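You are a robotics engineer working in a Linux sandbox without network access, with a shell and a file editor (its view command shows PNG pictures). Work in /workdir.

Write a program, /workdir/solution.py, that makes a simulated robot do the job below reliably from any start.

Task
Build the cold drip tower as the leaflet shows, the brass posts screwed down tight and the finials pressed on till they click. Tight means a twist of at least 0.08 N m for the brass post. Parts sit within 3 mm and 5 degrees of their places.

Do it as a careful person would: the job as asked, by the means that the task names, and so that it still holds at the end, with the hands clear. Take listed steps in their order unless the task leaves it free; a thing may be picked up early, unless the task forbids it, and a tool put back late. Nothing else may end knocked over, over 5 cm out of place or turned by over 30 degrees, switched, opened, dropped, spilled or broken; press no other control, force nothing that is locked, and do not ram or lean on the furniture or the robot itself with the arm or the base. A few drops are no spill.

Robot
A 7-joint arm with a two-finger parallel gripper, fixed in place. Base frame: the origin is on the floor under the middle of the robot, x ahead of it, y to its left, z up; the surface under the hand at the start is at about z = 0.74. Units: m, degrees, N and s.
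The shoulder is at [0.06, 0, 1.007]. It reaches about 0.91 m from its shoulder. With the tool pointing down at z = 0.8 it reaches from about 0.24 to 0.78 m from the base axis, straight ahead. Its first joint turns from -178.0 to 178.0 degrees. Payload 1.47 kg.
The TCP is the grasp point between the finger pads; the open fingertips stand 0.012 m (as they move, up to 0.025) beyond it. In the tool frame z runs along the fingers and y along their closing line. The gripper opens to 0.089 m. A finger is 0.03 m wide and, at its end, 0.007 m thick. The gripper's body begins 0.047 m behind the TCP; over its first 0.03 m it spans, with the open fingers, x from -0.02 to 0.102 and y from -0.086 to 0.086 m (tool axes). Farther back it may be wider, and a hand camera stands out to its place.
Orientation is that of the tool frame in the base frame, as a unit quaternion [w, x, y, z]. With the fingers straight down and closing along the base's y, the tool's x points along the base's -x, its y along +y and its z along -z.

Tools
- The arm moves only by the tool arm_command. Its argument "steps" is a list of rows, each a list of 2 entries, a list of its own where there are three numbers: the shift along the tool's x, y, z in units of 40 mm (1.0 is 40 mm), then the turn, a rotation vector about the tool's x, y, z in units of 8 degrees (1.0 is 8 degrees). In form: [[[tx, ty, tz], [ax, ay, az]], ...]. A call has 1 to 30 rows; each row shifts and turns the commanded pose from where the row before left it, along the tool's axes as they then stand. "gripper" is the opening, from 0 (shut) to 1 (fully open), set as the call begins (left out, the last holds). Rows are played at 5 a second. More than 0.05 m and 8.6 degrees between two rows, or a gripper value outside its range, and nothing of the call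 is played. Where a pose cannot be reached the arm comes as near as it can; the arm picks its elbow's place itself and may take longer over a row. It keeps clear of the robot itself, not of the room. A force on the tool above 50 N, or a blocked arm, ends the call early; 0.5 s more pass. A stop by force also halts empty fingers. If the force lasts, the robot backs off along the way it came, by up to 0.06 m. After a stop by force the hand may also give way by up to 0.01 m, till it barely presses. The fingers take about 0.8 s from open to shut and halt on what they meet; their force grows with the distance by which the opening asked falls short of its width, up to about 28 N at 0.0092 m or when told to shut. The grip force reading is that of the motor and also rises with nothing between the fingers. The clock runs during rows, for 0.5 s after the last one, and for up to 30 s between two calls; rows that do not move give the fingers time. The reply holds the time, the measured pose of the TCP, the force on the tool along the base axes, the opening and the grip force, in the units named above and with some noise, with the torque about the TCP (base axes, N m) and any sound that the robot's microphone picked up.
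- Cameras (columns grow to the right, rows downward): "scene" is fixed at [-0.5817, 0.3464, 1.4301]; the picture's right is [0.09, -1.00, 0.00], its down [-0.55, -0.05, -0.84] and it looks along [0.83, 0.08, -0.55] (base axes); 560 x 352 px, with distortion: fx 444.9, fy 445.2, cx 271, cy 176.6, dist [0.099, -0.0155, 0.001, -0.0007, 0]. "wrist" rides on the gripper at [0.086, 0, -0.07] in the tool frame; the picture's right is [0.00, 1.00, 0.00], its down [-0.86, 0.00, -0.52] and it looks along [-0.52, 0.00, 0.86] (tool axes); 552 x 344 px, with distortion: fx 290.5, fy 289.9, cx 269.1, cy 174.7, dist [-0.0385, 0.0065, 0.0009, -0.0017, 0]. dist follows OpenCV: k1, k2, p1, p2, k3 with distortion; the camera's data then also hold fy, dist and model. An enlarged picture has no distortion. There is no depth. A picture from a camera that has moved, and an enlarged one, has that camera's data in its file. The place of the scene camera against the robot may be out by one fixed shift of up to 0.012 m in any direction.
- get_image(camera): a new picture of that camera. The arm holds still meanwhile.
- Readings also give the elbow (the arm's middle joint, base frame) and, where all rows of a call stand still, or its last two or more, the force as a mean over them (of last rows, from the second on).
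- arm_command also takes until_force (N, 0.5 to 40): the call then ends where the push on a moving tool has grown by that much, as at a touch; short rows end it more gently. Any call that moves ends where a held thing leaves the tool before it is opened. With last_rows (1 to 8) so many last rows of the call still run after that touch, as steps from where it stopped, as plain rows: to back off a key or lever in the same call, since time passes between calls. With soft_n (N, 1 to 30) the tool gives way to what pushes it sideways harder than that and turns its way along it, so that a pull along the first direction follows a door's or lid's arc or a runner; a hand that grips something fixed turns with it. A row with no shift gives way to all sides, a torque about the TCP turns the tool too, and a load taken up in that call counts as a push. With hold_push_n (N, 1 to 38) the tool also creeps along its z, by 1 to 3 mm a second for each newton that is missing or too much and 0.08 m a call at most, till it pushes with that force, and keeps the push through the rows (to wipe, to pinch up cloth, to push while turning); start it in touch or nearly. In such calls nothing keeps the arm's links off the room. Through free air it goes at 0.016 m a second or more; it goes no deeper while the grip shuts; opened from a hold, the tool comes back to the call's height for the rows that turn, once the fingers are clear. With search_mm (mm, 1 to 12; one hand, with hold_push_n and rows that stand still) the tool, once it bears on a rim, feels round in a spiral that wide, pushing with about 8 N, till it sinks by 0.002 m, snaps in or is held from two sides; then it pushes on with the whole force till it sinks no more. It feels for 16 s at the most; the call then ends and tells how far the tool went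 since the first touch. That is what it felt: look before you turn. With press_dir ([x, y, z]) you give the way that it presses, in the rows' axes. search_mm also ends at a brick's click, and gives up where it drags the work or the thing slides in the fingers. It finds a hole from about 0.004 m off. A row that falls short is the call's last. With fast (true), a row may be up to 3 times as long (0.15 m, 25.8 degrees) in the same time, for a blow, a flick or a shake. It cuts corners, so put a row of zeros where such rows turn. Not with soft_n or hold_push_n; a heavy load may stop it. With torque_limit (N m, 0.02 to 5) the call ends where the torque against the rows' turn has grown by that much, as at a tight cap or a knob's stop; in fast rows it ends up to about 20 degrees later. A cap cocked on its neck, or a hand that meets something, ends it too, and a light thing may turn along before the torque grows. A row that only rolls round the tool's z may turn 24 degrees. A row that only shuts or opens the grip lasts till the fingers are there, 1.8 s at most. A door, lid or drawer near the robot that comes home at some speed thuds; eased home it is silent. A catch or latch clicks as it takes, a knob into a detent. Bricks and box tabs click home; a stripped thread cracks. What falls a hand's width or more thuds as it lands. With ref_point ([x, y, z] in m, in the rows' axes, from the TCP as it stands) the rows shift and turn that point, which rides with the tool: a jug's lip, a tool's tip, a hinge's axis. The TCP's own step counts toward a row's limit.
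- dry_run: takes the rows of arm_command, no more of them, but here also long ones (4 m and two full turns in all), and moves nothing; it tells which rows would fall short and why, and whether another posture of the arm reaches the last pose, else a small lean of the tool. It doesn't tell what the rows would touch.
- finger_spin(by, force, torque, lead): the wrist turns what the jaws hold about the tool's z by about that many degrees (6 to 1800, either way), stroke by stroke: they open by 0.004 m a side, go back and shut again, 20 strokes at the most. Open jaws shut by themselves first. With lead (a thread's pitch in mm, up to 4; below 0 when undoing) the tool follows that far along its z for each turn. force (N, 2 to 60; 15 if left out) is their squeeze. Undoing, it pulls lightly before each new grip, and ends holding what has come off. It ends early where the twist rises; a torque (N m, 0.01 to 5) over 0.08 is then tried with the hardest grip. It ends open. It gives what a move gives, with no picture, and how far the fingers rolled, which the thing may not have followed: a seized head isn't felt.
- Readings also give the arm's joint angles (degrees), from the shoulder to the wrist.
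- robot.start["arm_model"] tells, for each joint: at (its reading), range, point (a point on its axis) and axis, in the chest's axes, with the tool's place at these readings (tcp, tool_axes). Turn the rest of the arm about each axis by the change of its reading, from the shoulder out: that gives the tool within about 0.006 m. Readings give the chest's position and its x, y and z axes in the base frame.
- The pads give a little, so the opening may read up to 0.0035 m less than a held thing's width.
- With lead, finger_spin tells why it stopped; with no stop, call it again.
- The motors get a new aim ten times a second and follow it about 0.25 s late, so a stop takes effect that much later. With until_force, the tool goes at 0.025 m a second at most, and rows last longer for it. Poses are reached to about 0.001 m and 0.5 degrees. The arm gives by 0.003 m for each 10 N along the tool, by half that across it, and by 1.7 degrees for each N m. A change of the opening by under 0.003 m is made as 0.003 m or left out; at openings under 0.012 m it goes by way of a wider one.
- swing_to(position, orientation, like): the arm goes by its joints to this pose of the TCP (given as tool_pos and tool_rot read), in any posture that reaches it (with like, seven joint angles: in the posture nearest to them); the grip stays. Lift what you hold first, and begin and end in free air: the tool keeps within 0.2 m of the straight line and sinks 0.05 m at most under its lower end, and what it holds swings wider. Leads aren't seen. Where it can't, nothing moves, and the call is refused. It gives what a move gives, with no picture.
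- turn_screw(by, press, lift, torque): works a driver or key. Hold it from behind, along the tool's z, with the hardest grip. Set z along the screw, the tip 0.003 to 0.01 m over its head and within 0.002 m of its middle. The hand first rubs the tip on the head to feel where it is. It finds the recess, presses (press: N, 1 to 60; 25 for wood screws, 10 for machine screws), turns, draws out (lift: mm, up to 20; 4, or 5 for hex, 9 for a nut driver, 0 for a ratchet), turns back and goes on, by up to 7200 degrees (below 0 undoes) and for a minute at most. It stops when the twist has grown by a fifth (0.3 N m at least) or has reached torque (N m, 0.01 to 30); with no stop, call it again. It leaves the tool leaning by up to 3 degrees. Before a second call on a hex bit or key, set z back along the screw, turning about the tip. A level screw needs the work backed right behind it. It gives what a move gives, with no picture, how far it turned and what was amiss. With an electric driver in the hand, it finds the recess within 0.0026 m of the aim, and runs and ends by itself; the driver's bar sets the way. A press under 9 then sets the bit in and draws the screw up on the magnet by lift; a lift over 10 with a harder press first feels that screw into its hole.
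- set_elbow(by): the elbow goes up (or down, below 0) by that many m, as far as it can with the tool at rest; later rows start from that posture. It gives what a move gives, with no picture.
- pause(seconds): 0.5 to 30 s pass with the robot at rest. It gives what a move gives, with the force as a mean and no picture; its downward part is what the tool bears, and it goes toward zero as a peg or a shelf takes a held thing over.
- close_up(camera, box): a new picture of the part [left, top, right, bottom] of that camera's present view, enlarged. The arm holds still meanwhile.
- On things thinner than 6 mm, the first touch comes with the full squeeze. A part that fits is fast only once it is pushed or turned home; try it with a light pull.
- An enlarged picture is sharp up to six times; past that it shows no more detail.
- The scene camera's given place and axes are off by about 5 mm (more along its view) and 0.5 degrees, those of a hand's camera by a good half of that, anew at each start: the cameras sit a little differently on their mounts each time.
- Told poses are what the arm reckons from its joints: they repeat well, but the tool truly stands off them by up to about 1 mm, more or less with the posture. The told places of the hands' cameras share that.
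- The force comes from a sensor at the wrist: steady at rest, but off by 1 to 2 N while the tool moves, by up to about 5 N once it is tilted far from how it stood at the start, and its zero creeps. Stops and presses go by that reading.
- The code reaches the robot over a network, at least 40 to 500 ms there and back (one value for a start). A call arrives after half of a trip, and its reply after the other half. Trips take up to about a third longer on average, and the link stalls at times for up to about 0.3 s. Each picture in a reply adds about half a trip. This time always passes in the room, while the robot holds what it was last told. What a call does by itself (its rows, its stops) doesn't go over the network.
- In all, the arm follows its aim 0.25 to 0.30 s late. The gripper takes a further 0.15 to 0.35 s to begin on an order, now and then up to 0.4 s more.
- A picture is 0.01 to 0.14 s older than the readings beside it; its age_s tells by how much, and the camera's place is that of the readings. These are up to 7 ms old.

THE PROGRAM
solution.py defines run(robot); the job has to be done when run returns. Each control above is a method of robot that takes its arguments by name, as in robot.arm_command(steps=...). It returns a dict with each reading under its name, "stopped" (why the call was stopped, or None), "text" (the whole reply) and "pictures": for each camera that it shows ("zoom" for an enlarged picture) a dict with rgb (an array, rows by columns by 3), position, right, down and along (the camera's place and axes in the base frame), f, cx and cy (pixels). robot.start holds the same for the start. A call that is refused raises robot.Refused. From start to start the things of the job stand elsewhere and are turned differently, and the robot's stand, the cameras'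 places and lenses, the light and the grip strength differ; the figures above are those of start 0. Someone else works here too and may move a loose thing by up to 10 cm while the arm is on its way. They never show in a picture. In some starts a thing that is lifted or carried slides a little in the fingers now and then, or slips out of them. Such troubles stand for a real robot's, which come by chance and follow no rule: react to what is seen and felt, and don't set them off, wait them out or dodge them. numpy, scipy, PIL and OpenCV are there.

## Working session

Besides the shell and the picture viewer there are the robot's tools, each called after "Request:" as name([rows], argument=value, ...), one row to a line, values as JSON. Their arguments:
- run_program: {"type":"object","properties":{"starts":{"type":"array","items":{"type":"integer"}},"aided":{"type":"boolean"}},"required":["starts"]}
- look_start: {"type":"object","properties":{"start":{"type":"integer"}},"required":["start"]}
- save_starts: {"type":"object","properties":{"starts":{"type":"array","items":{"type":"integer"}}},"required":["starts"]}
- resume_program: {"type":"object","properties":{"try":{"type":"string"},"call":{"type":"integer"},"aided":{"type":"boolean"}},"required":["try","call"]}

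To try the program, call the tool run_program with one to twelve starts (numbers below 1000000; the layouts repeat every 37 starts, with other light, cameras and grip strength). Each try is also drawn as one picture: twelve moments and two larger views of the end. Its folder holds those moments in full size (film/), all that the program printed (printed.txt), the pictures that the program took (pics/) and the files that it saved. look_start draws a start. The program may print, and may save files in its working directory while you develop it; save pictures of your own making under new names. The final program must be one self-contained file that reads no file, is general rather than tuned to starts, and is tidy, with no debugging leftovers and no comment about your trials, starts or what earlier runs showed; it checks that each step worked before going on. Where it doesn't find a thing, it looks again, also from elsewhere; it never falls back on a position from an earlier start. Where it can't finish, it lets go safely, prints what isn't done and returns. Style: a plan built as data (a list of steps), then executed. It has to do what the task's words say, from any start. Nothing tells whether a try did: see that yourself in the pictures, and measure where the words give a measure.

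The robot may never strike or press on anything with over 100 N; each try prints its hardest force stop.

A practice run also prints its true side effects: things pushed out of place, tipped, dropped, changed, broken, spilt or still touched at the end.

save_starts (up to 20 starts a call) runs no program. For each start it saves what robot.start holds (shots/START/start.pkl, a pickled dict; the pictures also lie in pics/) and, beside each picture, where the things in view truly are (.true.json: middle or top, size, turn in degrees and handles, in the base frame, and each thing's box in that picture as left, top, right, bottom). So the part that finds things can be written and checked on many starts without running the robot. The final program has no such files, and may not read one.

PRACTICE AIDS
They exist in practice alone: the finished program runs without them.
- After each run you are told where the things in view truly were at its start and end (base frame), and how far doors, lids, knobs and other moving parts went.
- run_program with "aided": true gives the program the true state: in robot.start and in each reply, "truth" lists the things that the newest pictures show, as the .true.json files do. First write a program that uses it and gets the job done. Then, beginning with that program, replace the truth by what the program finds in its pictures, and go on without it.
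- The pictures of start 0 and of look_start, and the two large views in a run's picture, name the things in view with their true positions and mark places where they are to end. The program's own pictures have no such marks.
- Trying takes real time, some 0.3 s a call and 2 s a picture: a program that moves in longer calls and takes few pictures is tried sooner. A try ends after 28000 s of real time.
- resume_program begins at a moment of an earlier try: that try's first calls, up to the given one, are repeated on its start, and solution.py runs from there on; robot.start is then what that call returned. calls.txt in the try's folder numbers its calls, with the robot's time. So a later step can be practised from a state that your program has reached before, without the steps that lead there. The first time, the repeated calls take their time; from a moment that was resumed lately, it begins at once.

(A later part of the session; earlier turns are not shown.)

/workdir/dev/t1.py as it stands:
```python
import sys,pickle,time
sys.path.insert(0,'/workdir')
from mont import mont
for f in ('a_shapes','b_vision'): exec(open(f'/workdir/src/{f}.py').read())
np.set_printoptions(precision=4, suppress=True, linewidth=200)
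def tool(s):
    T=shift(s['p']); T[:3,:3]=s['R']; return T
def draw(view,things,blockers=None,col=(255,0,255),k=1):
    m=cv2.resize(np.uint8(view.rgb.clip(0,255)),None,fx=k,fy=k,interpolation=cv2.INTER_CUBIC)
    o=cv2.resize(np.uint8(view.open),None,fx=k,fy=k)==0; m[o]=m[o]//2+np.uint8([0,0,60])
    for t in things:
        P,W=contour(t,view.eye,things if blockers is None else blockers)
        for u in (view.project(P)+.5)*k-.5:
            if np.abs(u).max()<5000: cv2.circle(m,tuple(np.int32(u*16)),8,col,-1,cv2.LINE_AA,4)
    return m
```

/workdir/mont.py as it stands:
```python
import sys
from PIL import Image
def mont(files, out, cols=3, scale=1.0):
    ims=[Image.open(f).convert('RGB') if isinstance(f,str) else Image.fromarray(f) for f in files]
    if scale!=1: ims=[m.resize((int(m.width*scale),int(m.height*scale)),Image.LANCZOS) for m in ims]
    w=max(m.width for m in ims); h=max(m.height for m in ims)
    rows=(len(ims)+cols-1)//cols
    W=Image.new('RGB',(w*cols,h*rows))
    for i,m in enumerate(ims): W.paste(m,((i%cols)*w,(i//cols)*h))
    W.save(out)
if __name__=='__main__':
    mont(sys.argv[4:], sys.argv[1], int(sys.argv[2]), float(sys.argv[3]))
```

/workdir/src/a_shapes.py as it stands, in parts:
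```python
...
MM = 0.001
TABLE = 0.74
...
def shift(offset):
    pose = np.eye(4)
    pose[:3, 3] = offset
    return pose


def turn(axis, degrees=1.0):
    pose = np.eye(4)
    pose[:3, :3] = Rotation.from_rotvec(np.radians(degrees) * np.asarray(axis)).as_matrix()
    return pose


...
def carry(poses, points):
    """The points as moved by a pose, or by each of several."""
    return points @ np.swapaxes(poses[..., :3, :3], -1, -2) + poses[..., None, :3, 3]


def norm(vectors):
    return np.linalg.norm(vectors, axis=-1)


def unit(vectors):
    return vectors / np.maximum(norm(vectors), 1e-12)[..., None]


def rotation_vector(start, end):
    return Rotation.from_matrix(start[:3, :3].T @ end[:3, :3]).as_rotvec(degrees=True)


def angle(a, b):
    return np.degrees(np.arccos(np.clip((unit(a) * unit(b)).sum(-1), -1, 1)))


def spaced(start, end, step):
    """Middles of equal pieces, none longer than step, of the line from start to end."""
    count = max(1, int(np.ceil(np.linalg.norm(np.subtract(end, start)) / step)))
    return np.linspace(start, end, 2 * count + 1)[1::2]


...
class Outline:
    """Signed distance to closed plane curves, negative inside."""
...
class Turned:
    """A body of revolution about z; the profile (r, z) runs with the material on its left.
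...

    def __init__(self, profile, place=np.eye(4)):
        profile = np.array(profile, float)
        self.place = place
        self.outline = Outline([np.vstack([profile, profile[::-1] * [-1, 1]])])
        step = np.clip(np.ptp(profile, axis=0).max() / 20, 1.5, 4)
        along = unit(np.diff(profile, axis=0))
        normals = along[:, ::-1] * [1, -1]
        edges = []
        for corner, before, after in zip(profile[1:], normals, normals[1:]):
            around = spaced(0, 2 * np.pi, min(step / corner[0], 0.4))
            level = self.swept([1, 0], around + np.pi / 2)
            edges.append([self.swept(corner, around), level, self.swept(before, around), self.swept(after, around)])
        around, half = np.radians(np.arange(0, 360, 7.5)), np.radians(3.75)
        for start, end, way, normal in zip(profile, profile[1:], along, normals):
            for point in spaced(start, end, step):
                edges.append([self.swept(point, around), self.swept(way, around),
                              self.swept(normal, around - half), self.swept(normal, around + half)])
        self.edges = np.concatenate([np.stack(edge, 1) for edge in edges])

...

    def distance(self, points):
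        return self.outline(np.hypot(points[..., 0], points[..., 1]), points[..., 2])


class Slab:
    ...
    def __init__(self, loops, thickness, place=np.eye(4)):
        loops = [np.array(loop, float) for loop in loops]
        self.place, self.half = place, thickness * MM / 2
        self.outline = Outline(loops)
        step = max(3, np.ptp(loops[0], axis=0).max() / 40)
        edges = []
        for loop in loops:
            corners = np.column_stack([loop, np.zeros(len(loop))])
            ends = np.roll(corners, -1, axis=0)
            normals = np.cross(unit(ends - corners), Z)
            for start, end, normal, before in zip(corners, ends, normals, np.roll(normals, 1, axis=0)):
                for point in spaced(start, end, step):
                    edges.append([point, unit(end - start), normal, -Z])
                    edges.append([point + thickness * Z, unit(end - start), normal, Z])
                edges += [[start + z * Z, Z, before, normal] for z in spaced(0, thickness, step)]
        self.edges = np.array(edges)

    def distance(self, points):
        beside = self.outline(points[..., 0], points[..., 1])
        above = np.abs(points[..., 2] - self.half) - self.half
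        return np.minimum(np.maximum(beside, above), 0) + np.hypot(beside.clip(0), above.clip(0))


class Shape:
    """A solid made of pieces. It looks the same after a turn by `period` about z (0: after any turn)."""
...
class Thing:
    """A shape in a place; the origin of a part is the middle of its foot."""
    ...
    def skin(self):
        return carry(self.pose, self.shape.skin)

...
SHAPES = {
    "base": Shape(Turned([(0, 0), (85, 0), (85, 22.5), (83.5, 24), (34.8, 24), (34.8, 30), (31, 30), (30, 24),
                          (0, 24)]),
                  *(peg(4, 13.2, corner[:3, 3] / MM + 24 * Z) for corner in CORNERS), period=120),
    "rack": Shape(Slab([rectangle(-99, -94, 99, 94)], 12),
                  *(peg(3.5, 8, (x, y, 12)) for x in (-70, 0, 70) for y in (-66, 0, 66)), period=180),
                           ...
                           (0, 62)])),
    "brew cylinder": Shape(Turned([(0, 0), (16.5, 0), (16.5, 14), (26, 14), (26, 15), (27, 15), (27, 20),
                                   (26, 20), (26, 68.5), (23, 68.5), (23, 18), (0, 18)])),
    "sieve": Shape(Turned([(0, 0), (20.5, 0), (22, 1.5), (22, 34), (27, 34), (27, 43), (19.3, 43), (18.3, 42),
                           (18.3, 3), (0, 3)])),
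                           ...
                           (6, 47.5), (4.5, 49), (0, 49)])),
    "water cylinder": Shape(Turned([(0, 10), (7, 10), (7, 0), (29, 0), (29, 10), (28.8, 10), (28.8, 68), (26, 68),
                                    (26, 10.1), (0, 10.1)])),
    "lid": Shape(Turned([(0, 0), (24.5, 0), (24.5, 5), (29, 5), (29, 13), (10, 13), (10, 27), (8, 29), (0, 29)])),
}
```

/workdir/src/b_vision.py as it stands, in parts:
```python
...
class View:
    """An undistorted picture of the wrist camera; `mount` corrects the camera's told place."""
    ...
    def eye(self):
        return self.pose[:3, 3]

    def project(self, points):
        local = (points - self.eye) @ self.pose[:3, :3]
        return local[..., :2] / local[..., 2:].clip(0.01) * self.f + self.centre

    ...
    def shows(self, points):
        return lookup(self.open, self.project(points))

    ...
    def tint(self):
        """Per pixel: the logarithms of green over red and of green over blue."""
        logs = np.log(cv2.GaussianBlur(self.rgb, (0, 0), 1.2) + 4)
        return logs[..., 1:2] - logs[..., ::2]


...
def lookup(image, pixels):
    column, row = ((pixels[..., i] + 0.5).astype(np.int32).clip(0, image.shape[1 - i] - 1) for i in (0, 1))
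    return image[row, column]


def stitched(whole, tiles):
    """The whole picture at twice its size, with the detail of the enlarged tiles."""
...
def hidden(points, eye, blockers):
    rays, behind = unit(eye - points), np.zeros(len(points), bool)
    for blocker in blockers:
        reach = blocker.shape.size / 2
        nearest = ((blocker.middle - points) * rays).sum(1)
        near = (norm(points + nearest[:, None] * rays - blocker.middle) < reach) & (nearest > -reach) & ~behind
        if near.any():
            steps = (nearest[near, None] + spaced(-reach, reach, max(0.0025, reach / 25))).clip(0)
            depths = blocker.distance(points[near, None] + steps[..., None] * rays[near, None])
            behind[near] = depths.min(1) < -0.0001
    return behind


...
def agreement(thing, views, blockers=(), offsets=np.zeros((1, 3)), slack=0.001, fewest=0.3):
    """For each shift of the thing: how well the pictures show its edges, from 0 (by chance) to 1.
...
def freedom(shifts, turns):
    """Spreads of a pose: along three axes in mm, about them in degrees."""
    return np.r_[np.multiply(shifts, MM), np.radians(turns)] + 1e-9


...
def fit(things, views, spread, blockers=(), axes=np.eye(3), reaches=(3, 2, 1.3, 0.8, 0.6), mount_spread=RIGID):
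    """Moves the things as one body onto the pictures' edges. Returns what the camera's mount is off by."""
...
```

View /tmp/a.png

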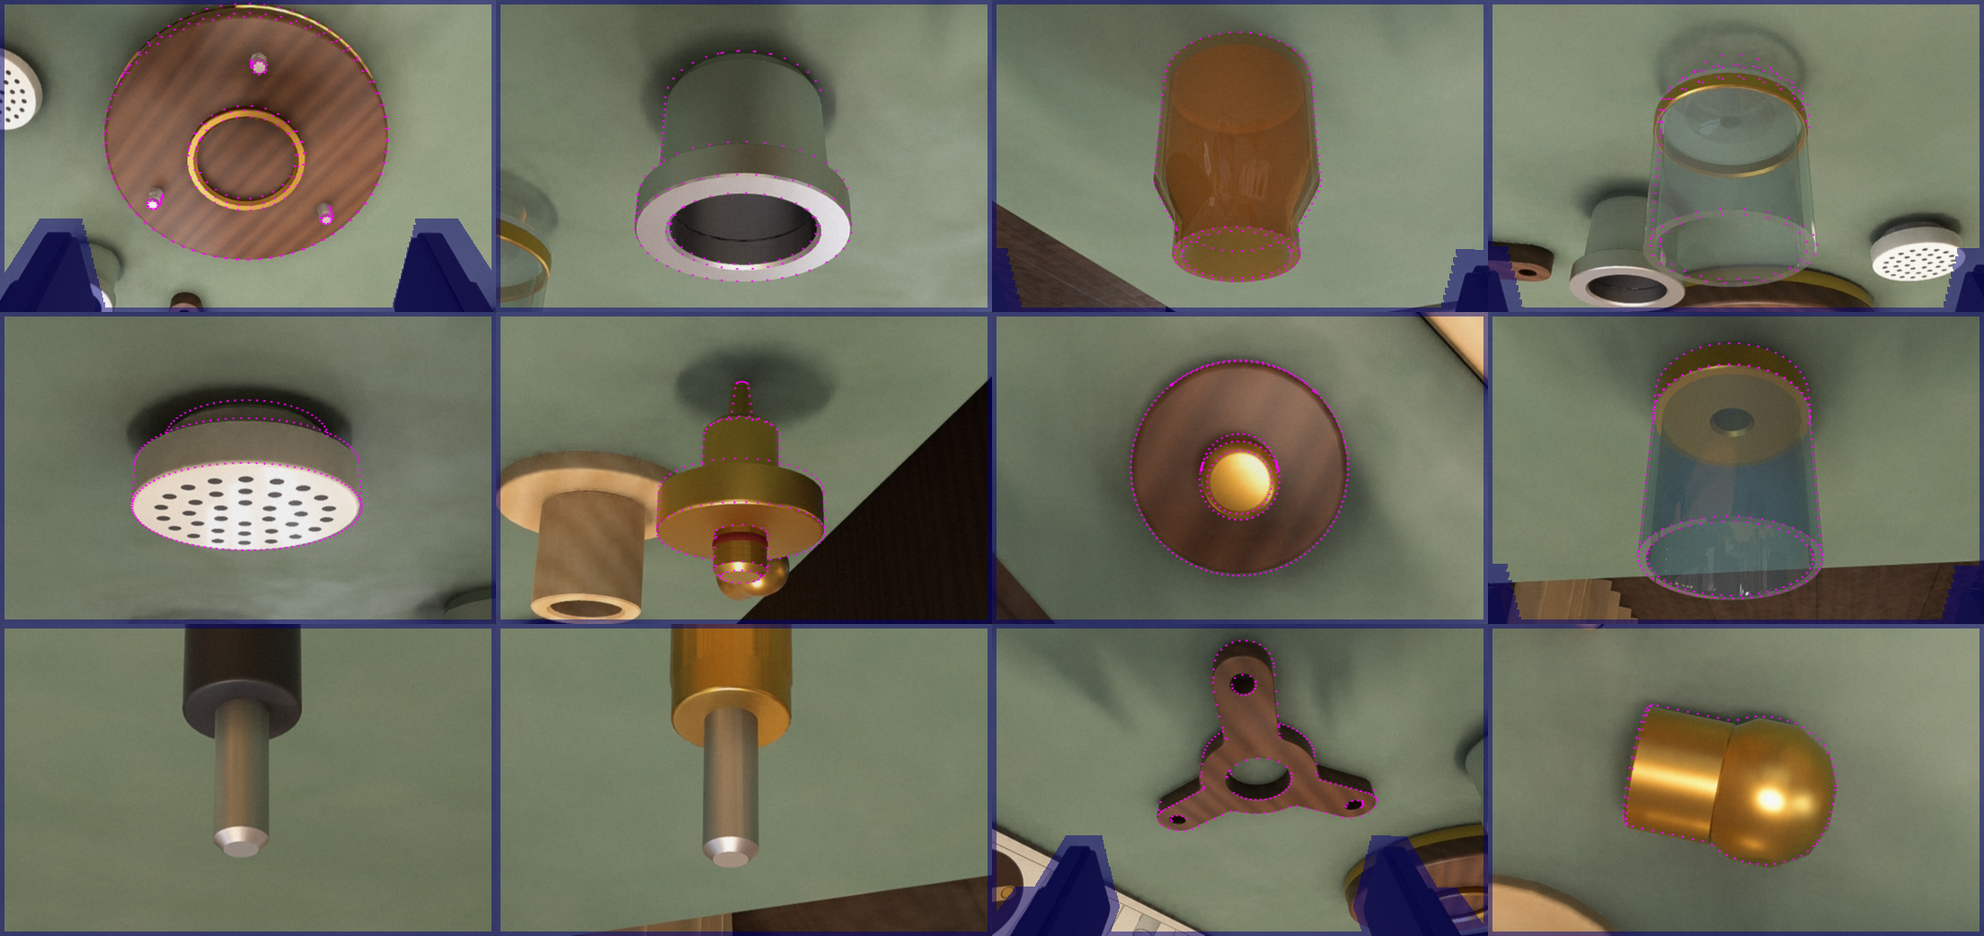

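```bash
cd /workdir && python3 - <<'E'
s=open('src/a_shapes.py').read()
s=s.replace('''    def __init__(self, profile, place=np.eye(4)):
        profile = np.array(profile, float)
        self.place = place
''','''    def __init__(self, profile, place=np.eye(4), glass=False):
        profile = np.array(profile, float)
        self.place, self.glass = place, glass
''')
s=s.replace("self.place, self.half = place, thickness * MM / 2","self.place, self.half, self.glass = place, thickness * MM / 2, False")
s=s.replace('''    def distance(self, points):
        return np.min([piece.distance((points - piece.place[:3, 3]) @ piece.place[:3, :3])
                       for piece in self.pieces], axis=0)
''','''    def distance(self, points, with_glass=True):
        return np.min([piece.distance((points - piece.place[:3, 3]) @ piece.place[:3, :3])
                       for piece in self.pieces if with_glass or not piece.glass], axis=0)

    @cached_property
    def rests(self):
        """Its stable poses on a level support at z = 0, with its middle over the origin; upright first."""
        rests = [np.eye(4)]
        if not self.period:
            section = np.float32([norm(self.points[:, :2]), self.points[:, 2]]).T
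            hull = cv2.approxPolyDP(cv2.convexHull(np.vstack([section, section * np.float32([-1, 1])])), 3e-4, True)
            mass = [0, self.skin[:, 2].mean()]
            for start, end in zip(hull[:, 0], np.roll(hull[:, 0], -1, axis=0)):
                way = unit(end - start)
                if way[1] > -0.01 and way[0] < 0.99 and 0.001 < way @ (mass - start) < way @ (end - start) - 0.001:
                    pose = turn(Y, np.degrees(np.arctan2(abs(way[1]), way[0]))) @ shift(-self.height / 2 * Z)
                    rests.append(shift(-carry(pose, self.points)[:, 2].min() * Z) @ pose)
        return rests
''')
s=s.replace('''    def distance(self, points):
        return self.shape.distance((points - self.pose[:3, 3]) @ self.pose[:3, :3])
''','''    def distance(self, points, with_glass=True):
        return self.shape.distance((points - self.pose[:3, 3]) @ self.pose[:3, :3], with_glass)
''')
i=s.index('    "brew cylinder": Shape'); j=s.index('    "sieve": Shape')
s=s[:i]+'''    "brew cylinder": Shape(Turned([(0, 0), (16.5, 0), (16.5, 14), (26, 14), (26, 68.5), (23, 68.5), (23, 14.1),
                                   (0, 14.1)], glass=True),
                           Turned([(26, 18), (26, 16), (27, 16), (27, 20), (26, 20), (26, 18)])),
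'''+s[j:]
i=s.index('    "water cylinder": Shape'); j=s.index('    "lid": Shape')
s=s[:i]+'''    "water cylinder": Shape(Turned([(7, 5), (7, 0), (29, 0), (29, 10), (7, 10), (7, 5)]),
                            Turned([(29, 10), (29, 68), (26, 68), (26, 10)], glass=True)),
'''+s[j:]
s=s.replace("Outline([np.vstack([profile, profile[::-1] * [-1, 1]])])","Outline([profile, profile * [-1, 1]])")
open('src/a_shapes.py','w').write(s)
s=open('src/b_vision.py').read()
s=s.replace("rays[near, None])\n","rays[near, None], with_glass=False)\n")
open('src/b_vision.py','w').write(s)
E
cat > src/c_search.py <<'E'


# ---------------------------------------------------------------- finding things

PARTS = {"brass post": 3, "black post": 3, "finial": 3, "walnut yoke": 1, "maple yoke": 1, "flask": 1,
         "brew cylinder": 1, "sieve": 1, "spreader": 1, "valve": 1, "water cylinder": 1, "lid": 1}
MIRRORING = ("brew cylinder", "sieve", "water cylinder")
LEVEL = freedom((3, 3, 0), (0, 0, 6))


class Tabletop:
    """The green top as a set of pictures shows it."""

    def __init__(self, views):
        tints = np.vstack([view.tint[view.open][::200] for view in views])
        self.tint = np.median(tints[tints[:, 0] > np.percentile(tints[:, 0], 80)], axis=0)
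        for _ in range(3):
            self.tint = np.median(tints[self.green(tints)], axis=0)
        spots = grid((-0.4, -1), (1.1, 1), 0.01)
        votes = sum(view.shows(spots) * (2 * lookup(self.bare(view), view.project(spots)) - 1) for view in views)
        mask = np.uint8(votes > 0).reshape(150, 200)
        _, labels, stats, _ = cv2.connectedComponentsWithStats(cv2.morphologyEx(mask, cv2.MORPH_OPEN, np.ones((3, 3))))
        top = labels.ravel() == 1 + stats[1:, cv2.CC_STAT_AREA].argmax()
        self.corners = cv2.boxPoints(cv2.minAreaRect(np.float32(spots[top, :2])))

    def green(self, tints):
        return norm((tints - self.tint) / [0.09, 0.22]) < 1

    def bare(self, view):
        return cv2.erode(np.uint8(self.green(view.tint) & view.open), np.ones((5, 5))).astype(np.int8)

    def inset(self, spots):
        """How far the spots lie within the top's edge."""
        inward = unit(np.roll(self.corners, -1, axis=0) - self.corners)
        return np.min([(spots[..., :2] - corner) @ way for corner, way in zip(self.corners, inward)], axis=0)


def grid(low, high, step, height=TABLE):
    xs, ys = (spaced(a, b, step * 1.0001) for a, b in zip(low, high))
    return np.stack(np.meshgrid(xs, ys, height, indexing="ij"), -1).reshape(-1, 3)


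def overlap(first, second):
    if norm(first.middle - second.middle) > (first.shape.size + second.shape.size) / 2:
        return False
    return min(first.distance(second.skin).min(), second.distance(first.skin).min()) < -0.003


class Search:
    """Looks through a set of pictures for things that rest on the table or on another level support."""

    def __init__(self, views, top):
        self.views, self.top = views, top
        self.bare = [top.bare(view) for view in views]

    def covered(self, spots, probes):
        """Those of the spots at which no picture sees the table through the probes."""
        for probe in probes:
            for view, bare in zip(self.views, self.bare):
                spots = spots[lookup(bare, view.project(spots + probe)) == 0]
        return spots

    def spots(self, step, known, within):
        """Places on the table, the rack and the base; `within` is a centre and a radius."""
        centre, radius = within
        spots = grid(centre[:2] - radius, centre[:2] + radius, step)
        spots = spots[(norm(spots[:, :2] - centre[:2]) < radius) & (self.top.inset(spots) > -0.005)]
        for thing in known:
            if thing.kind in SUPPORTS:
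                spots[thing.distance(spots + 0.006 * Z) < 0, 2] = thing.pose[2, 3] + SUPPORTS[thing.kind]
            elif thing.kind == "leaflet":
                spots = spots[thing.distance(spots) > 0.005]
        return spots

    def find(self, kind, known, within, rests, most):
        """The likeliest poses of the kind, as pairs of agreement and thing, the best first."""
        shape, fewest = SHAPES[kind], min(1.5, 0.6 * len(self.views))
        slack = np.clip(min(shape.size / 25, shape.radius / 4), 0.0015, 0.01)
        spots, leads = self.spots(1.5 * slack, known, within), []
        for rest in rests:
            period = shape.period or (360 if abs(rest[2, 2]) < 0.99 else 0)
            turns = [turn(Z, yaw) @ rest for yaw in spaced(0, period, np.degrees(4 * slack / shape.size))]
            places = spots
            if kind not in MIRRORING and not shape.period:
                places = self.covered(places, [shape.height / 2 * rest[:3, 2] + rest[:3, 3]])
            for pose in turns:
                leads += self.leads(kind, pose, places, slack, fewest)
        found = []
        leads.sort(key=lambda lead: -lead[0])
        while leads and len(found) < most:
            best = leads[0][1]
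            same = [thing for _, thing in leads if norm(thing.middle - best.middle) < 0.6 * shape.radius + 0.005]
            leads = [lead for lead in leads if lead[1] not in same]
            found.append(max((self.settled(thing, known, slack, fewest) for thing in same[:4]), key=lambda f: f[0]))
        return sorted(found, key=lambda f: -f[0])

    def leads(self, kind, pose, spots, slack, fewest):
        shape = SHAPES[kind]
        if kind not in MIRRORING:
            inner = shape.skin + 0.0015 * unit(shape.height / 2 * Z - shape.skin)
            spots = self.covered(spots, carry(pose, inner[::len(inner) // 12]))
        patch = np.floor(spots[:, :2] / (40 * slack)) @ [1, 1000]
        for number in np.unique(patch):
            here = spots[patch == number]
            middle = here.mean(0)
            values = agreement(Thing(kind, shift(middle) @ pose), self.views, (), here - middle, slack, fewest)
            for _ in range(3):
                best = values.argmax()
                if values[best] > 0.2:
                    yield values[best], Thing(kind, shift(here[best]) @ pose)
                values[norm(here - here[best]) < 2 * shape.radius] = 0

    def settled(self, thing, known, slack, fewest):
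        views = [view for view in self.views if view.shows(thing.skin[::10]).any()]
        fit([thing], views, LEVEL, known, reaches=(1.5 * slack / MM, slack / MM, 1.2))
        return agreement(thing, views, known, fewest=fewest)[0], thing


SUPPORTS = {"rack": 0.012, "base": 0.024}
E
cat > /tmp/t.py <<'E'
exec(open('/workdir/dev/t1.py').read()); exec(open('/workdir/src/c_search.py').read())
for k,s in SHAPES.items(): print(k,[(round(float(angle(r[:3,2],Z))),round(Thing(k,r).middle[2]*1000,1)) for r in s.rests])
n=int(sys.argv[1])
L=pickle.load(open(f'/workdir/runs/011_start{n}/shots.pkl','rb'))[:55]
t=time.time()
V=[View(stitched(L[i]['pic'],[s['pic'] for s in L[i+1:i+5]]),tool(L[i]),L[i]['op'],np.eye(4)) for i in range(0,len(L),5)]
print('stitch',time.time()-t); t=time.time()
top=Tabletop(V); print(top.tint,top.corners.tolist(),time.time()-t)
se=Search(V,top); W=(np.array([0.06,0,0]),0.95)
known=[]
for kind in ['base','leaflet','rack','cup',*PARTS]:
    t=time.time()
    F=se.find(kind,known,W,SHAPES[kind].rests[:None if kind in('finial','valve') else 1],PARTS.get(kind,1)+2)
    print(kind,round(time.time()-t,1),[(round(float(v),2),np.round(th.middle,3).tolist()) for v,th in F])
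    if kind=='base':
        M=fit([F[0][1]],V,freedom((5,5,0),(0,0,5)),reaches=(6,4,3,2,1.5,1),mount_spread=freedom((3,3,3),(.3,.3,.3))); print(M[:3,3]*1000,rotation_vector(np.eye(4),M))
    if kind in('base','leaflet','rack'): known.append(F[0][1])
    else: pass
    globals().setdefault('ALL',[]).extend(th for v,th in F[:PARTS.get(kind,1)])
mont([draw(v,ALL) for v in (V[2],V[4],V[8],V[9])],'/tmp/a.png',2,0.9)
E
python3 /tmp/t.py 8
```

```text
base [(0, np.float64(18.6))]
rack [(0, np.float64(10.0))]
leaflet [(0, np.float64(130.7))]
cup [(0, np.float64(18.5)), (115, np.float64(22.3)), (180, np.float64(18.5))]
brass post [(0, np.float64(55.5)), (180, np.float64(55.5)), (90, np.float64(9.0))]
black post [(0, np.float64(64.0)), (180, np.float64(64.0)), (90, np.float64(9.0))]
walnut yoke [(0, np.float64(6.0))]
maple yoke [(0, np.float64(6.0))]
flask [(0, np.float64(36.0)), (180, np.float64(36.0)), (90, np.float64(28.0))]
brew cylinder [(0, np.float64(34.2)), (57, np.float64(32.8)), (91, np.float64(26.7)), (180, np.float64(34.3))]
sieve [(0, np.float64(21.5)), (180, np.float64(21.5)), (81, np.float64(24.8))]
spreader [(0, np.float64(8.5)), (180, np.float64(8.5)), (90, np.float64(24.0))]
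finial [(0, np.float64(14.5)), (162, np.float64(14.7)), (180, np.float64(14.5)), (84, np.float64(10.3))]
valve [(0, np.float64(24.5)), (180, np.float64(24.5)), (59, np.float64(13.9)), (90, np.float64(19.0)), (145, np.float64(22.7))]
water cylinder [(0, np.float64(34.0)), (180, np.float64(34.0)), (90, np.float64(29.0))]
lid [(0, np.float64(14.5)), (143, np.float64(16.4)), (180, np.float64(14.5)), (90, np.float64(29.0))]
stitch 2.364936590194702
[0.0591 0.2124] [[0.19500002264976501, 0.6849998235702515], [0.19500002264976501, -0.5549999475479126], [0.8949998617172241, -0.5549999475479126], [0.8949998617172241, 0.6849998235702515]] 0.5591704845428467
base 1.7 [(0.7, [0.409, 0.059, 0.759])]
[ 2.7819  2.6934 -4.2438] [ 0.582  -0.1582 -0.01  ]
leaflet 2.1 [(0.49, [0.439, 0.691, 0.871]), (0.06, [0.653, 0.691, 0.871])]
rack 0.2 []Traceback (most recent call last):
  File "/tmp/t.py", line 17, in <module>
    if kind in('base','leaflet','rack'): known.append(F[0][1])
                                                      ~^^^
IndexError: list index out of range
```

View /tmp/a.png

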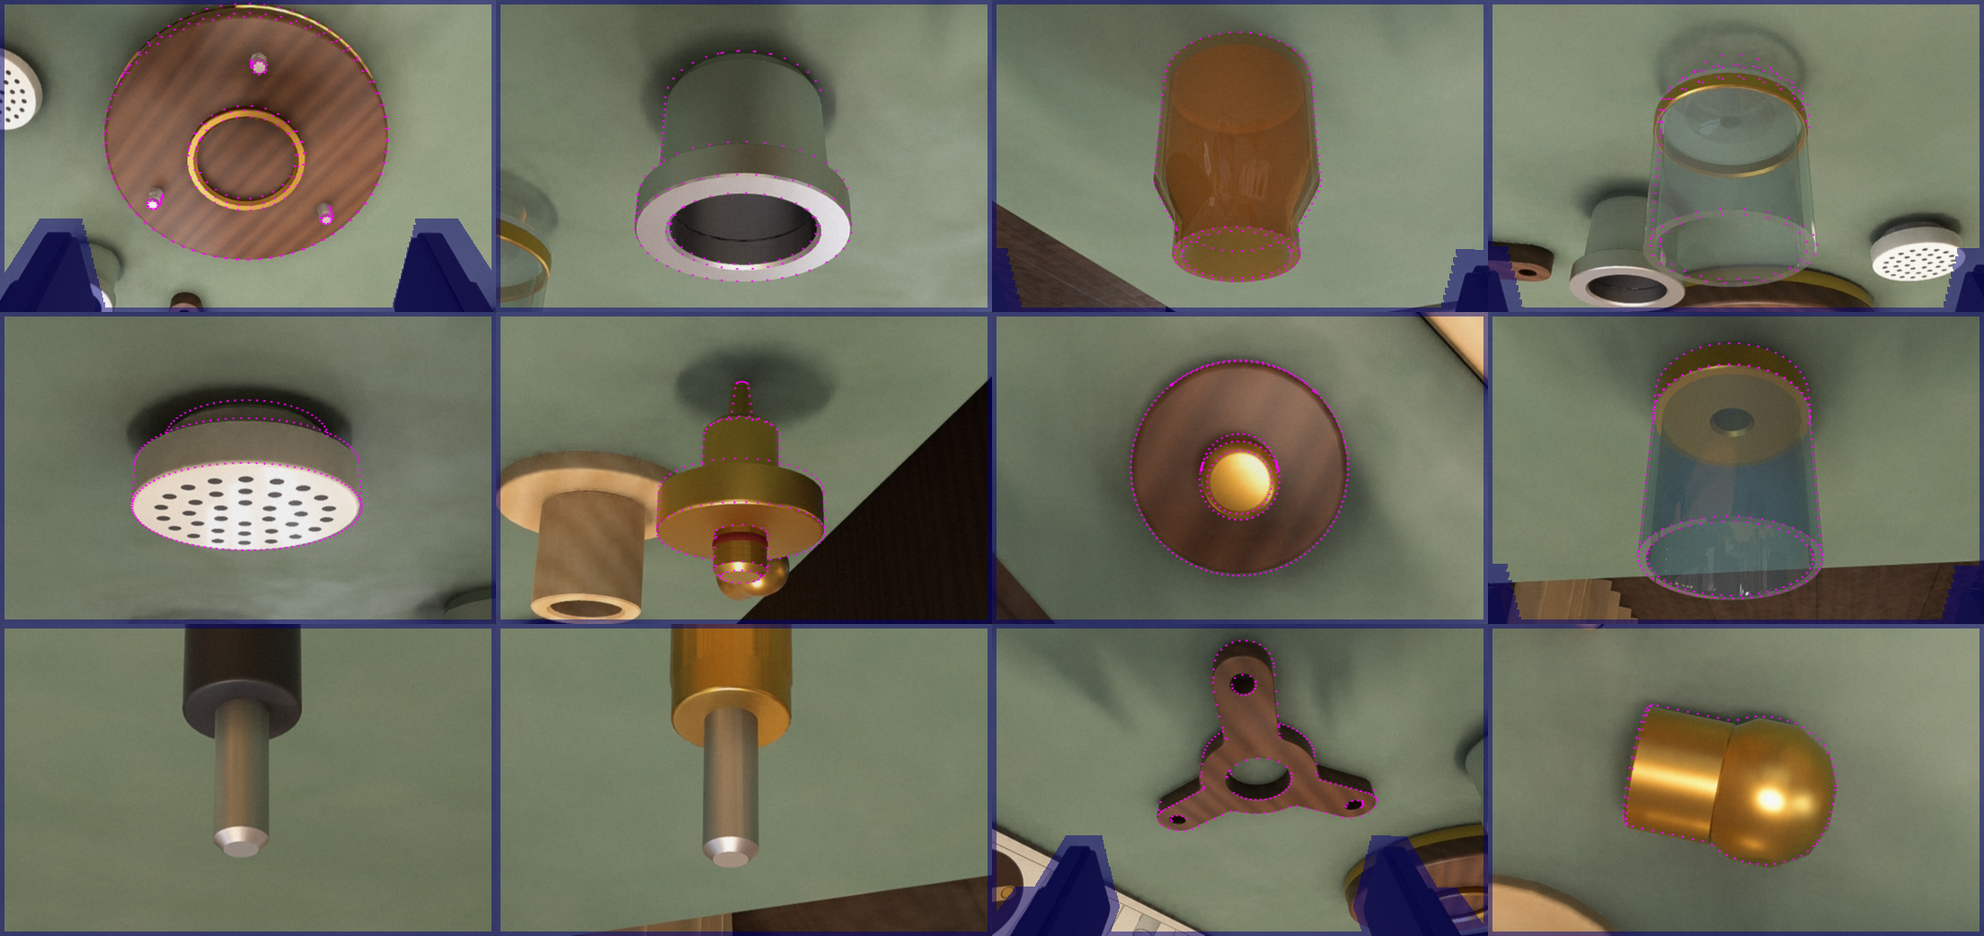

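```bash
cd /workdir && python3 - <<'E'
s=open('src/a_shapes.py').read()
old=s[s.index("                if way[1] > -0.01"):s.index("        return rests")]
new='''                pose = turn(Y, np.degrees(np.arctan2(abs(way[1]), way[0]))) @ shift(-self.height / 2 * Z)
                rise = -carry(pose, self.points)[:, 2].min()
                if way[1] > -0.01 and way[0] < 0.99 and min(way @ (mass - start), way @ (end - mass)) > 0.1 * rise:
                    rests.append(shift(rise * Z) @ pose)
'''
s=s.replace(old,new)
open('src/a_shapes.py','w').write(s)
s=open('src/c_search.py').read()
s=s.replace("(2 * lookup(self.bare(view), view.project(spots)) - 1) for view in views)","(2 * (self.bare(view, spots) > 0) - 1) for view in views)")
s=s.replace('''        spots = grid((-0.4''','''        self.gaps = {}
        spots = grid((-0.4''')
s=s.replace('''    def bare(self, view):
        return cv2.erode(np.uint8(self.green(view.tint) & view.open), np.ones((5, 5))).astype(np.int8)
''','''    def bare(self, view, points):
        """How far round each point the view sees nothing but the top."""
        if view not in self.gaps:
            self.gaps[view] = cv2.distanceTransform(np.uint8(self.green(view.tint) & view.open), cv2.DIST_L2, 3)
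        return lookup(self.gaps[view], view.project(points)) * ((points - view.eye) @ view.pose[:3, 2]) / view.f
''')
s=s.replace('''        self.bare = [top.bare(view) for view in views]
''','')
s=s.replace('''    def covered(self, spots, probes):''','''    def covered(self, spots, probes, slack):''')
s=s.replace('''            for view, bare in zip(self.views, self.bare):
                spots = spots[lookup(bare, view.project(spots + probe)) == 0]
''','''            spots = spots[self.top.inset(spots + probe) > -0.05]
            for view in self.views:
                spots = spots[self.top.bare(view, spots + probe) < 1.5 * slack + 0.001]
''')
s=s.replace("rest[:3, 2] + rest[:3, 3]])","rest[:3, 2] + rest[:3, 3]], slack)")
s=s.replace('''            inner = shape.skin + 0.0015 * unit(shape.height / 2 * Z - shape.skin)
            spots = self.covered(spots, carry(pose, inner[::len(inner) // 12]))''','''            spots = self.covered(spots, carry(pose, shape.skin[::len(shape.skin) // 12]), slack)''')
open('src/c_search.py','w').write(s)
E
sed -i 's/^for k,s in SHAPES.items(): print.*/print({k:[round(float(angle(r[:3,2],Z))) for r in s.rests] for k,s in SHAPES.items()})/' /tmp/t.py; python3 /tmp/t.py 8
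```

```text
{'base': [0], 'rack': [0], 'leaflet': [0], 'cup': [0, 115, 180], 'brass post': [0, 90], 'black post': [0, 90], 'walnut yoke': [0], 'maple yoke': [0], 'flask': [0, 180, 90], 'brew cylinder': [0, 91, 180], 'sieve': [0, 180, 81], 'spreader': [0, 180], 'finial': [0, 162, 180, 84], 'valve': [0, 180, 59, 145], 'water cylinder': [0, 180, 90], 'lid': [0, 143, 180, 90]}
stitch 2.1534535884857178
[0.0591 0.2124] [[0.19499999284744263, 0.6849998235702515], [0.19499999284744263, -0.5649999380111694], [0.9249998927116394, -0.5649999380111694], [0.9249998927116394, 0.6849998235702515]] 0.5558593273162842
base 1.4 [(0.71, [0.409, 0.059, 0.759])]
[ 3.5747  2.5329 -4.0558] [ 0.5509 -0.1783  0.021 ]
leaflet 3.3 [(0.73, [0.616, 0.031, 0.871])]
rack 2.2 [(0.26, [0.418, 0.388, 0.75])]
cup 0.4 [(0.87, [0.276, 0.23, 0.758]), (0.54, [0.37, 0.209, 0.758]), (0.52, [0.256, 0.019, 0.759])]
brass post 0.8 [(0.71, [0.414, 0.455, 0.808]), (0.69, [0.415, 0.385, 0.808]), (0.57, [0.415, 0.316, 0.807]), (0.51, [0.479, 0.456, 0.807]), (0.51, [0.481, 0.385, 0.808])]
black post 0.8 [(0.79, [0.479, 0.456, 0.816]), (0.68, [0.479, 0.385, 0.816]), (0.68, [0.481, 0.315, 0.816]), (0.54, [0.415, 0.455, 0.816]), (0.44, [0.415, 0.385, 0.816])]
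finial 31.8 [(0.76, [0.593, 0.45, 0.75]), (0.75, [0.371, 0.211, 0.755]), (0.72, [0.273, 0.234, 0.755]), (0.68, [0.508, 0.24, 0.75]), (0.55, [0.65, -0.421, 0.75])]
walnut yoke 0.9 [(0.69, [0.599, -0.395, 0.746]), (0.46, [0.473, -0.187, 0.746])]
maple yoke 1.0 [(0.82, [0.599, -0.395, 0.746]), (0.41, [0.466, -0.181, 0.746])]
flask 0.2 [(0.67, [0.263, -0.08, 0.776]), (0.55, [0.276, 0.232, 0.776]), (0.28, [0.412, 0.062, 0.8])]
brew cylinder 0.9 [(0.59, [0.256, 0.019, 0.774]), (0.52, [0.277, 0.233, 0.774]), (0.48, [0.266, -0.076, 0.774])]
sieve 0.9 [(0.55, [0.258, -0.328, 0.762]), (0.51, [0.271, 0.232, 0.761]), (0.45, [0.454, 0.203, 0.761])]
spreader 0.4 [(0.64, [0.275, 0.226, 0.749]), (0.64, [0.257, 0.022, 0.748]), (0.56, [0.266, -0.078, 0.748])]
valve 14.6 [(0.81, [0.455, 0.205, 0.764]), (0.43, [0.272, 0.23, 0.764]), (0.33, [0.247, -0.354, 0.754])]
water cylinder 0.9 [(0.67, [0.257, 0.021, 0.774]), (0.47, [0.274, 0.235, 0.774]), (0.46, [0.408, 0.064, 0.798])]
lid 0.3 [(0.84, [0.371, 0.21, 0.754]), (0.84, [0.277, 0.23, 0.754]), (0.59, [0.258, 0.019, 0.754])]
```

```bash
cd /workdir && df -h . | tail -1; du -sh runs; ls runs/011_start8/pics | head -5; ls runs/011_start8/pics | wc -l; cat runs/011_start8/pics/$(ls runs/011_start8/pics | grep json | sed -n 3p) | head -c 600; echo; python3 -c "
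import pickle,numpy as np
s=pickle.load(open('shots/0/start.pkl','rb')); m=s['arm_model']
for k,v in m.items(): print(k,np.round(v,3).tolist())
print([k for k in s]); print({k:v for k,v in s['pictures']['wrist'].items() if k!='rgb'})"; grep -h -i "stop\|short" runs/00[6-9]_start0/printed.txt | cut -c1-200 | sort | uniq -c | sort -rn | head -8; grep -h -A3 -i "search" runs/006_start0/printed.txt | cut -c1-900 | head -8
```

```text
/dev/vda        252G  1.7G   80G   3% /
306M	runs
000_scene.json
000_scene.png
000_wrist.json
000_wrist.png
006_zoom.json
114
{"position": [0.3814, -0.4586, 1.1598], "right": [-0.8188, -0.5741, 0.0021], "down": [-0.5624, 0.8013, -0.2041], "along": [0.1155, -0.1683, -0.9789], "f": 278.8, "cx": 267.5, "cy": 177.1, "age_s": 0.049}
at [21.91, 1.41, 7.16, 112.04, -0.16, 66.48, -150.79]
range [[-175.0, 175.0], [-116.0, 118.0], [-175.0, 175.0], [-3.0, 181.0], [-175.0, 175.0], [-95.0, 178.0], [-175.0, 175.0]]
point [[0.06, 0.0, 0.0], [0.06, 0.0, 0.0], [0.067, 0.003, 0.293], [0.112, 0.028, 0.292], [0.414, 0.196, 0.226], [0.414, 0.196, 0.226], [0.48, 0.233, 0.13]]
axis [[0.0, 0.0, 1.0], [-0.373, 0.928, 0.0], [0.023, 0.009, 1.0], [-0.486, 0.874, 0.003], [0.801, 0.447, -0.398], [-0.487, 0.874, 0.0], [0.001, 0.001, -1.0]]
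      1 stopped: the twist at the wrist rose to the torque asked for
      1 stopped in row 5: it sank and bears again, or is held from two sides; the commanded pose is now the measured one
      1 search stopped in row 5: it sank and bears again, or is held from two sides; the commanded pose is now the measured one {'t': 117.6, 'tool_pos': [0.2932, 0.3827, 0.8554], 'force': [-1.7, -2.2, 0.8], '
      1 lower stopped in row 8: the force on the tool changed by as much as was asked; the commanded pose now lies on the row's line, as far along as the tool got {'t': 59.9, 'tool_pos': [0.2601, 0.4797, 0.76
      1 lower stopped in row 8: the force on the tool changed by as much as was asked; the commanded pose now lies on the row's line, as far along as the tool got {'t': 109.4, 'tool_pos': [0.2939, 0.3844, 0.8
      1 lower stopped in row 7: the force on the tool changed by as much as was asked; the commanded pose now lies on the row's line, as far along as the tool got {'t': 74.1, 'tool_pos': [0.2603, 0.4804, 0.76
      1 lower stopped in row 7: the force on the tool changed by as much as was asked; the commanded pose now lies on the row's line, as far along as the tool got {'t': 66.9, 'tool_pos': [0.2597, 0.4795, 0.76
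      1 lower stopped in row 7: the force on the tool changed by as much as was aske tool_pos=[0.3973, 0.4121, 0.9699] force=[-0.2, 0.1, 0.4] opening=0.018
search stopped in row 5: it sank and bears again, or is held from two sides; the commanded pose is now the measured one {'t': 117.6, 'tool_pos': [0.2932, 0.3827, 0.8554], 'force': [-1.7, -2.2, 0.8], 'mean force': [-1.07, -1.85, 5.97], 'ft_torque': [0.0, -0.07, -0.02], 'opening': 0.018, 'finger_force': 27.6, 'joint angles': [62.8, 4.9, -4.2, 131.2, 0.8, 43.6, -92.3], 'the tool went since the first touch': [-0.001, -0.0017, -0.0002], 'stopped in row 5': 'it sank and bears again, or is held from two sides; the commanded pose is now the measured one'}
t: 117.6
tool_pos: [0.2932, 0.3827, 0.8554]
tool_rot: [-0.001, 0.256, 0.967, 0.004]Traceback (most recent call last):
  File "<string>", line 4, in <module>
    for k,v in m.items(): print(k,np.round(v,3).tolist())
                                  ~~~~~~~~^^^^^
    return _wrapfunc(a, 'round', decimals=decimals, out=out)
    return _wrapit(obj, method, *args, **kwds)
    result = getattr(arr, method)(*args, **kwds)
numpy._core._exceptions._UFuncOutputCastingError: Cannot cast ufunc 'multiply' output from dtype('float64') to dtype('bool') with casting rule 'same_kind'
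```

```bash
cd /workdir && ls src dev && wc -l src/* && python3 -c "
import pickle,numpy as np
s=pickle.load(open('shots/0/start.pkl','rb')); m=s['arm_model']
print({k:v for k,v in m.items() if k not in ('at','range','point','axis')})
print([k for k in s]); print({k:v for k,v in s['pictures']['wrist'].items() if k!='rgb'})"
```

```text
dev:
e1.py
e2.py
e3.py
e4.py
e5.py
e6.py
lib0.py
lib1.py
meas.py
show.py
t1.py

src:
a_shapes.py
b_vision.py
c_search.py
  265 src/a_shapes.py
  214 src/b_vision.py
  122 src/c_search.py
  601 total
{'slides': [False, False, False, False, False, False, False], 'tcp': [0.4807, 0.2332, -0.0202], 'tool_axes': [[-1.0, 0.0015, -0.0009], [0.0015, 1.0, 0.0011], [0.0009, 0.0011, -1.0]]}
['stopped', 'text', 't', 'tool_pos', 'tool_rot', 'force', 'ft_torque', 'opening', 'finger_force', 'joint angles', 'elbow', 'chest position', 'chest axes', 'pictures', 'arm_model']
{'position': array([0.3939, 0.2333, 1.0573]), 'right': array([3.2e-03, 1.0e+00, 7.0e-04]), 'down': array([ 0.8555, -0.0032,  0.5178]), 'along': array([ 0.5178, -0.001 , -0.8555]), 'f': 290.5, 'cx': 269.1, 'cy': 174.7, 'fy': 289.9, 'dist': array([-0.0385,  0.0065,  0.0009, -0.0017,  0.    ]), 'model': 'radial', 'age_s': 0.019}
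```

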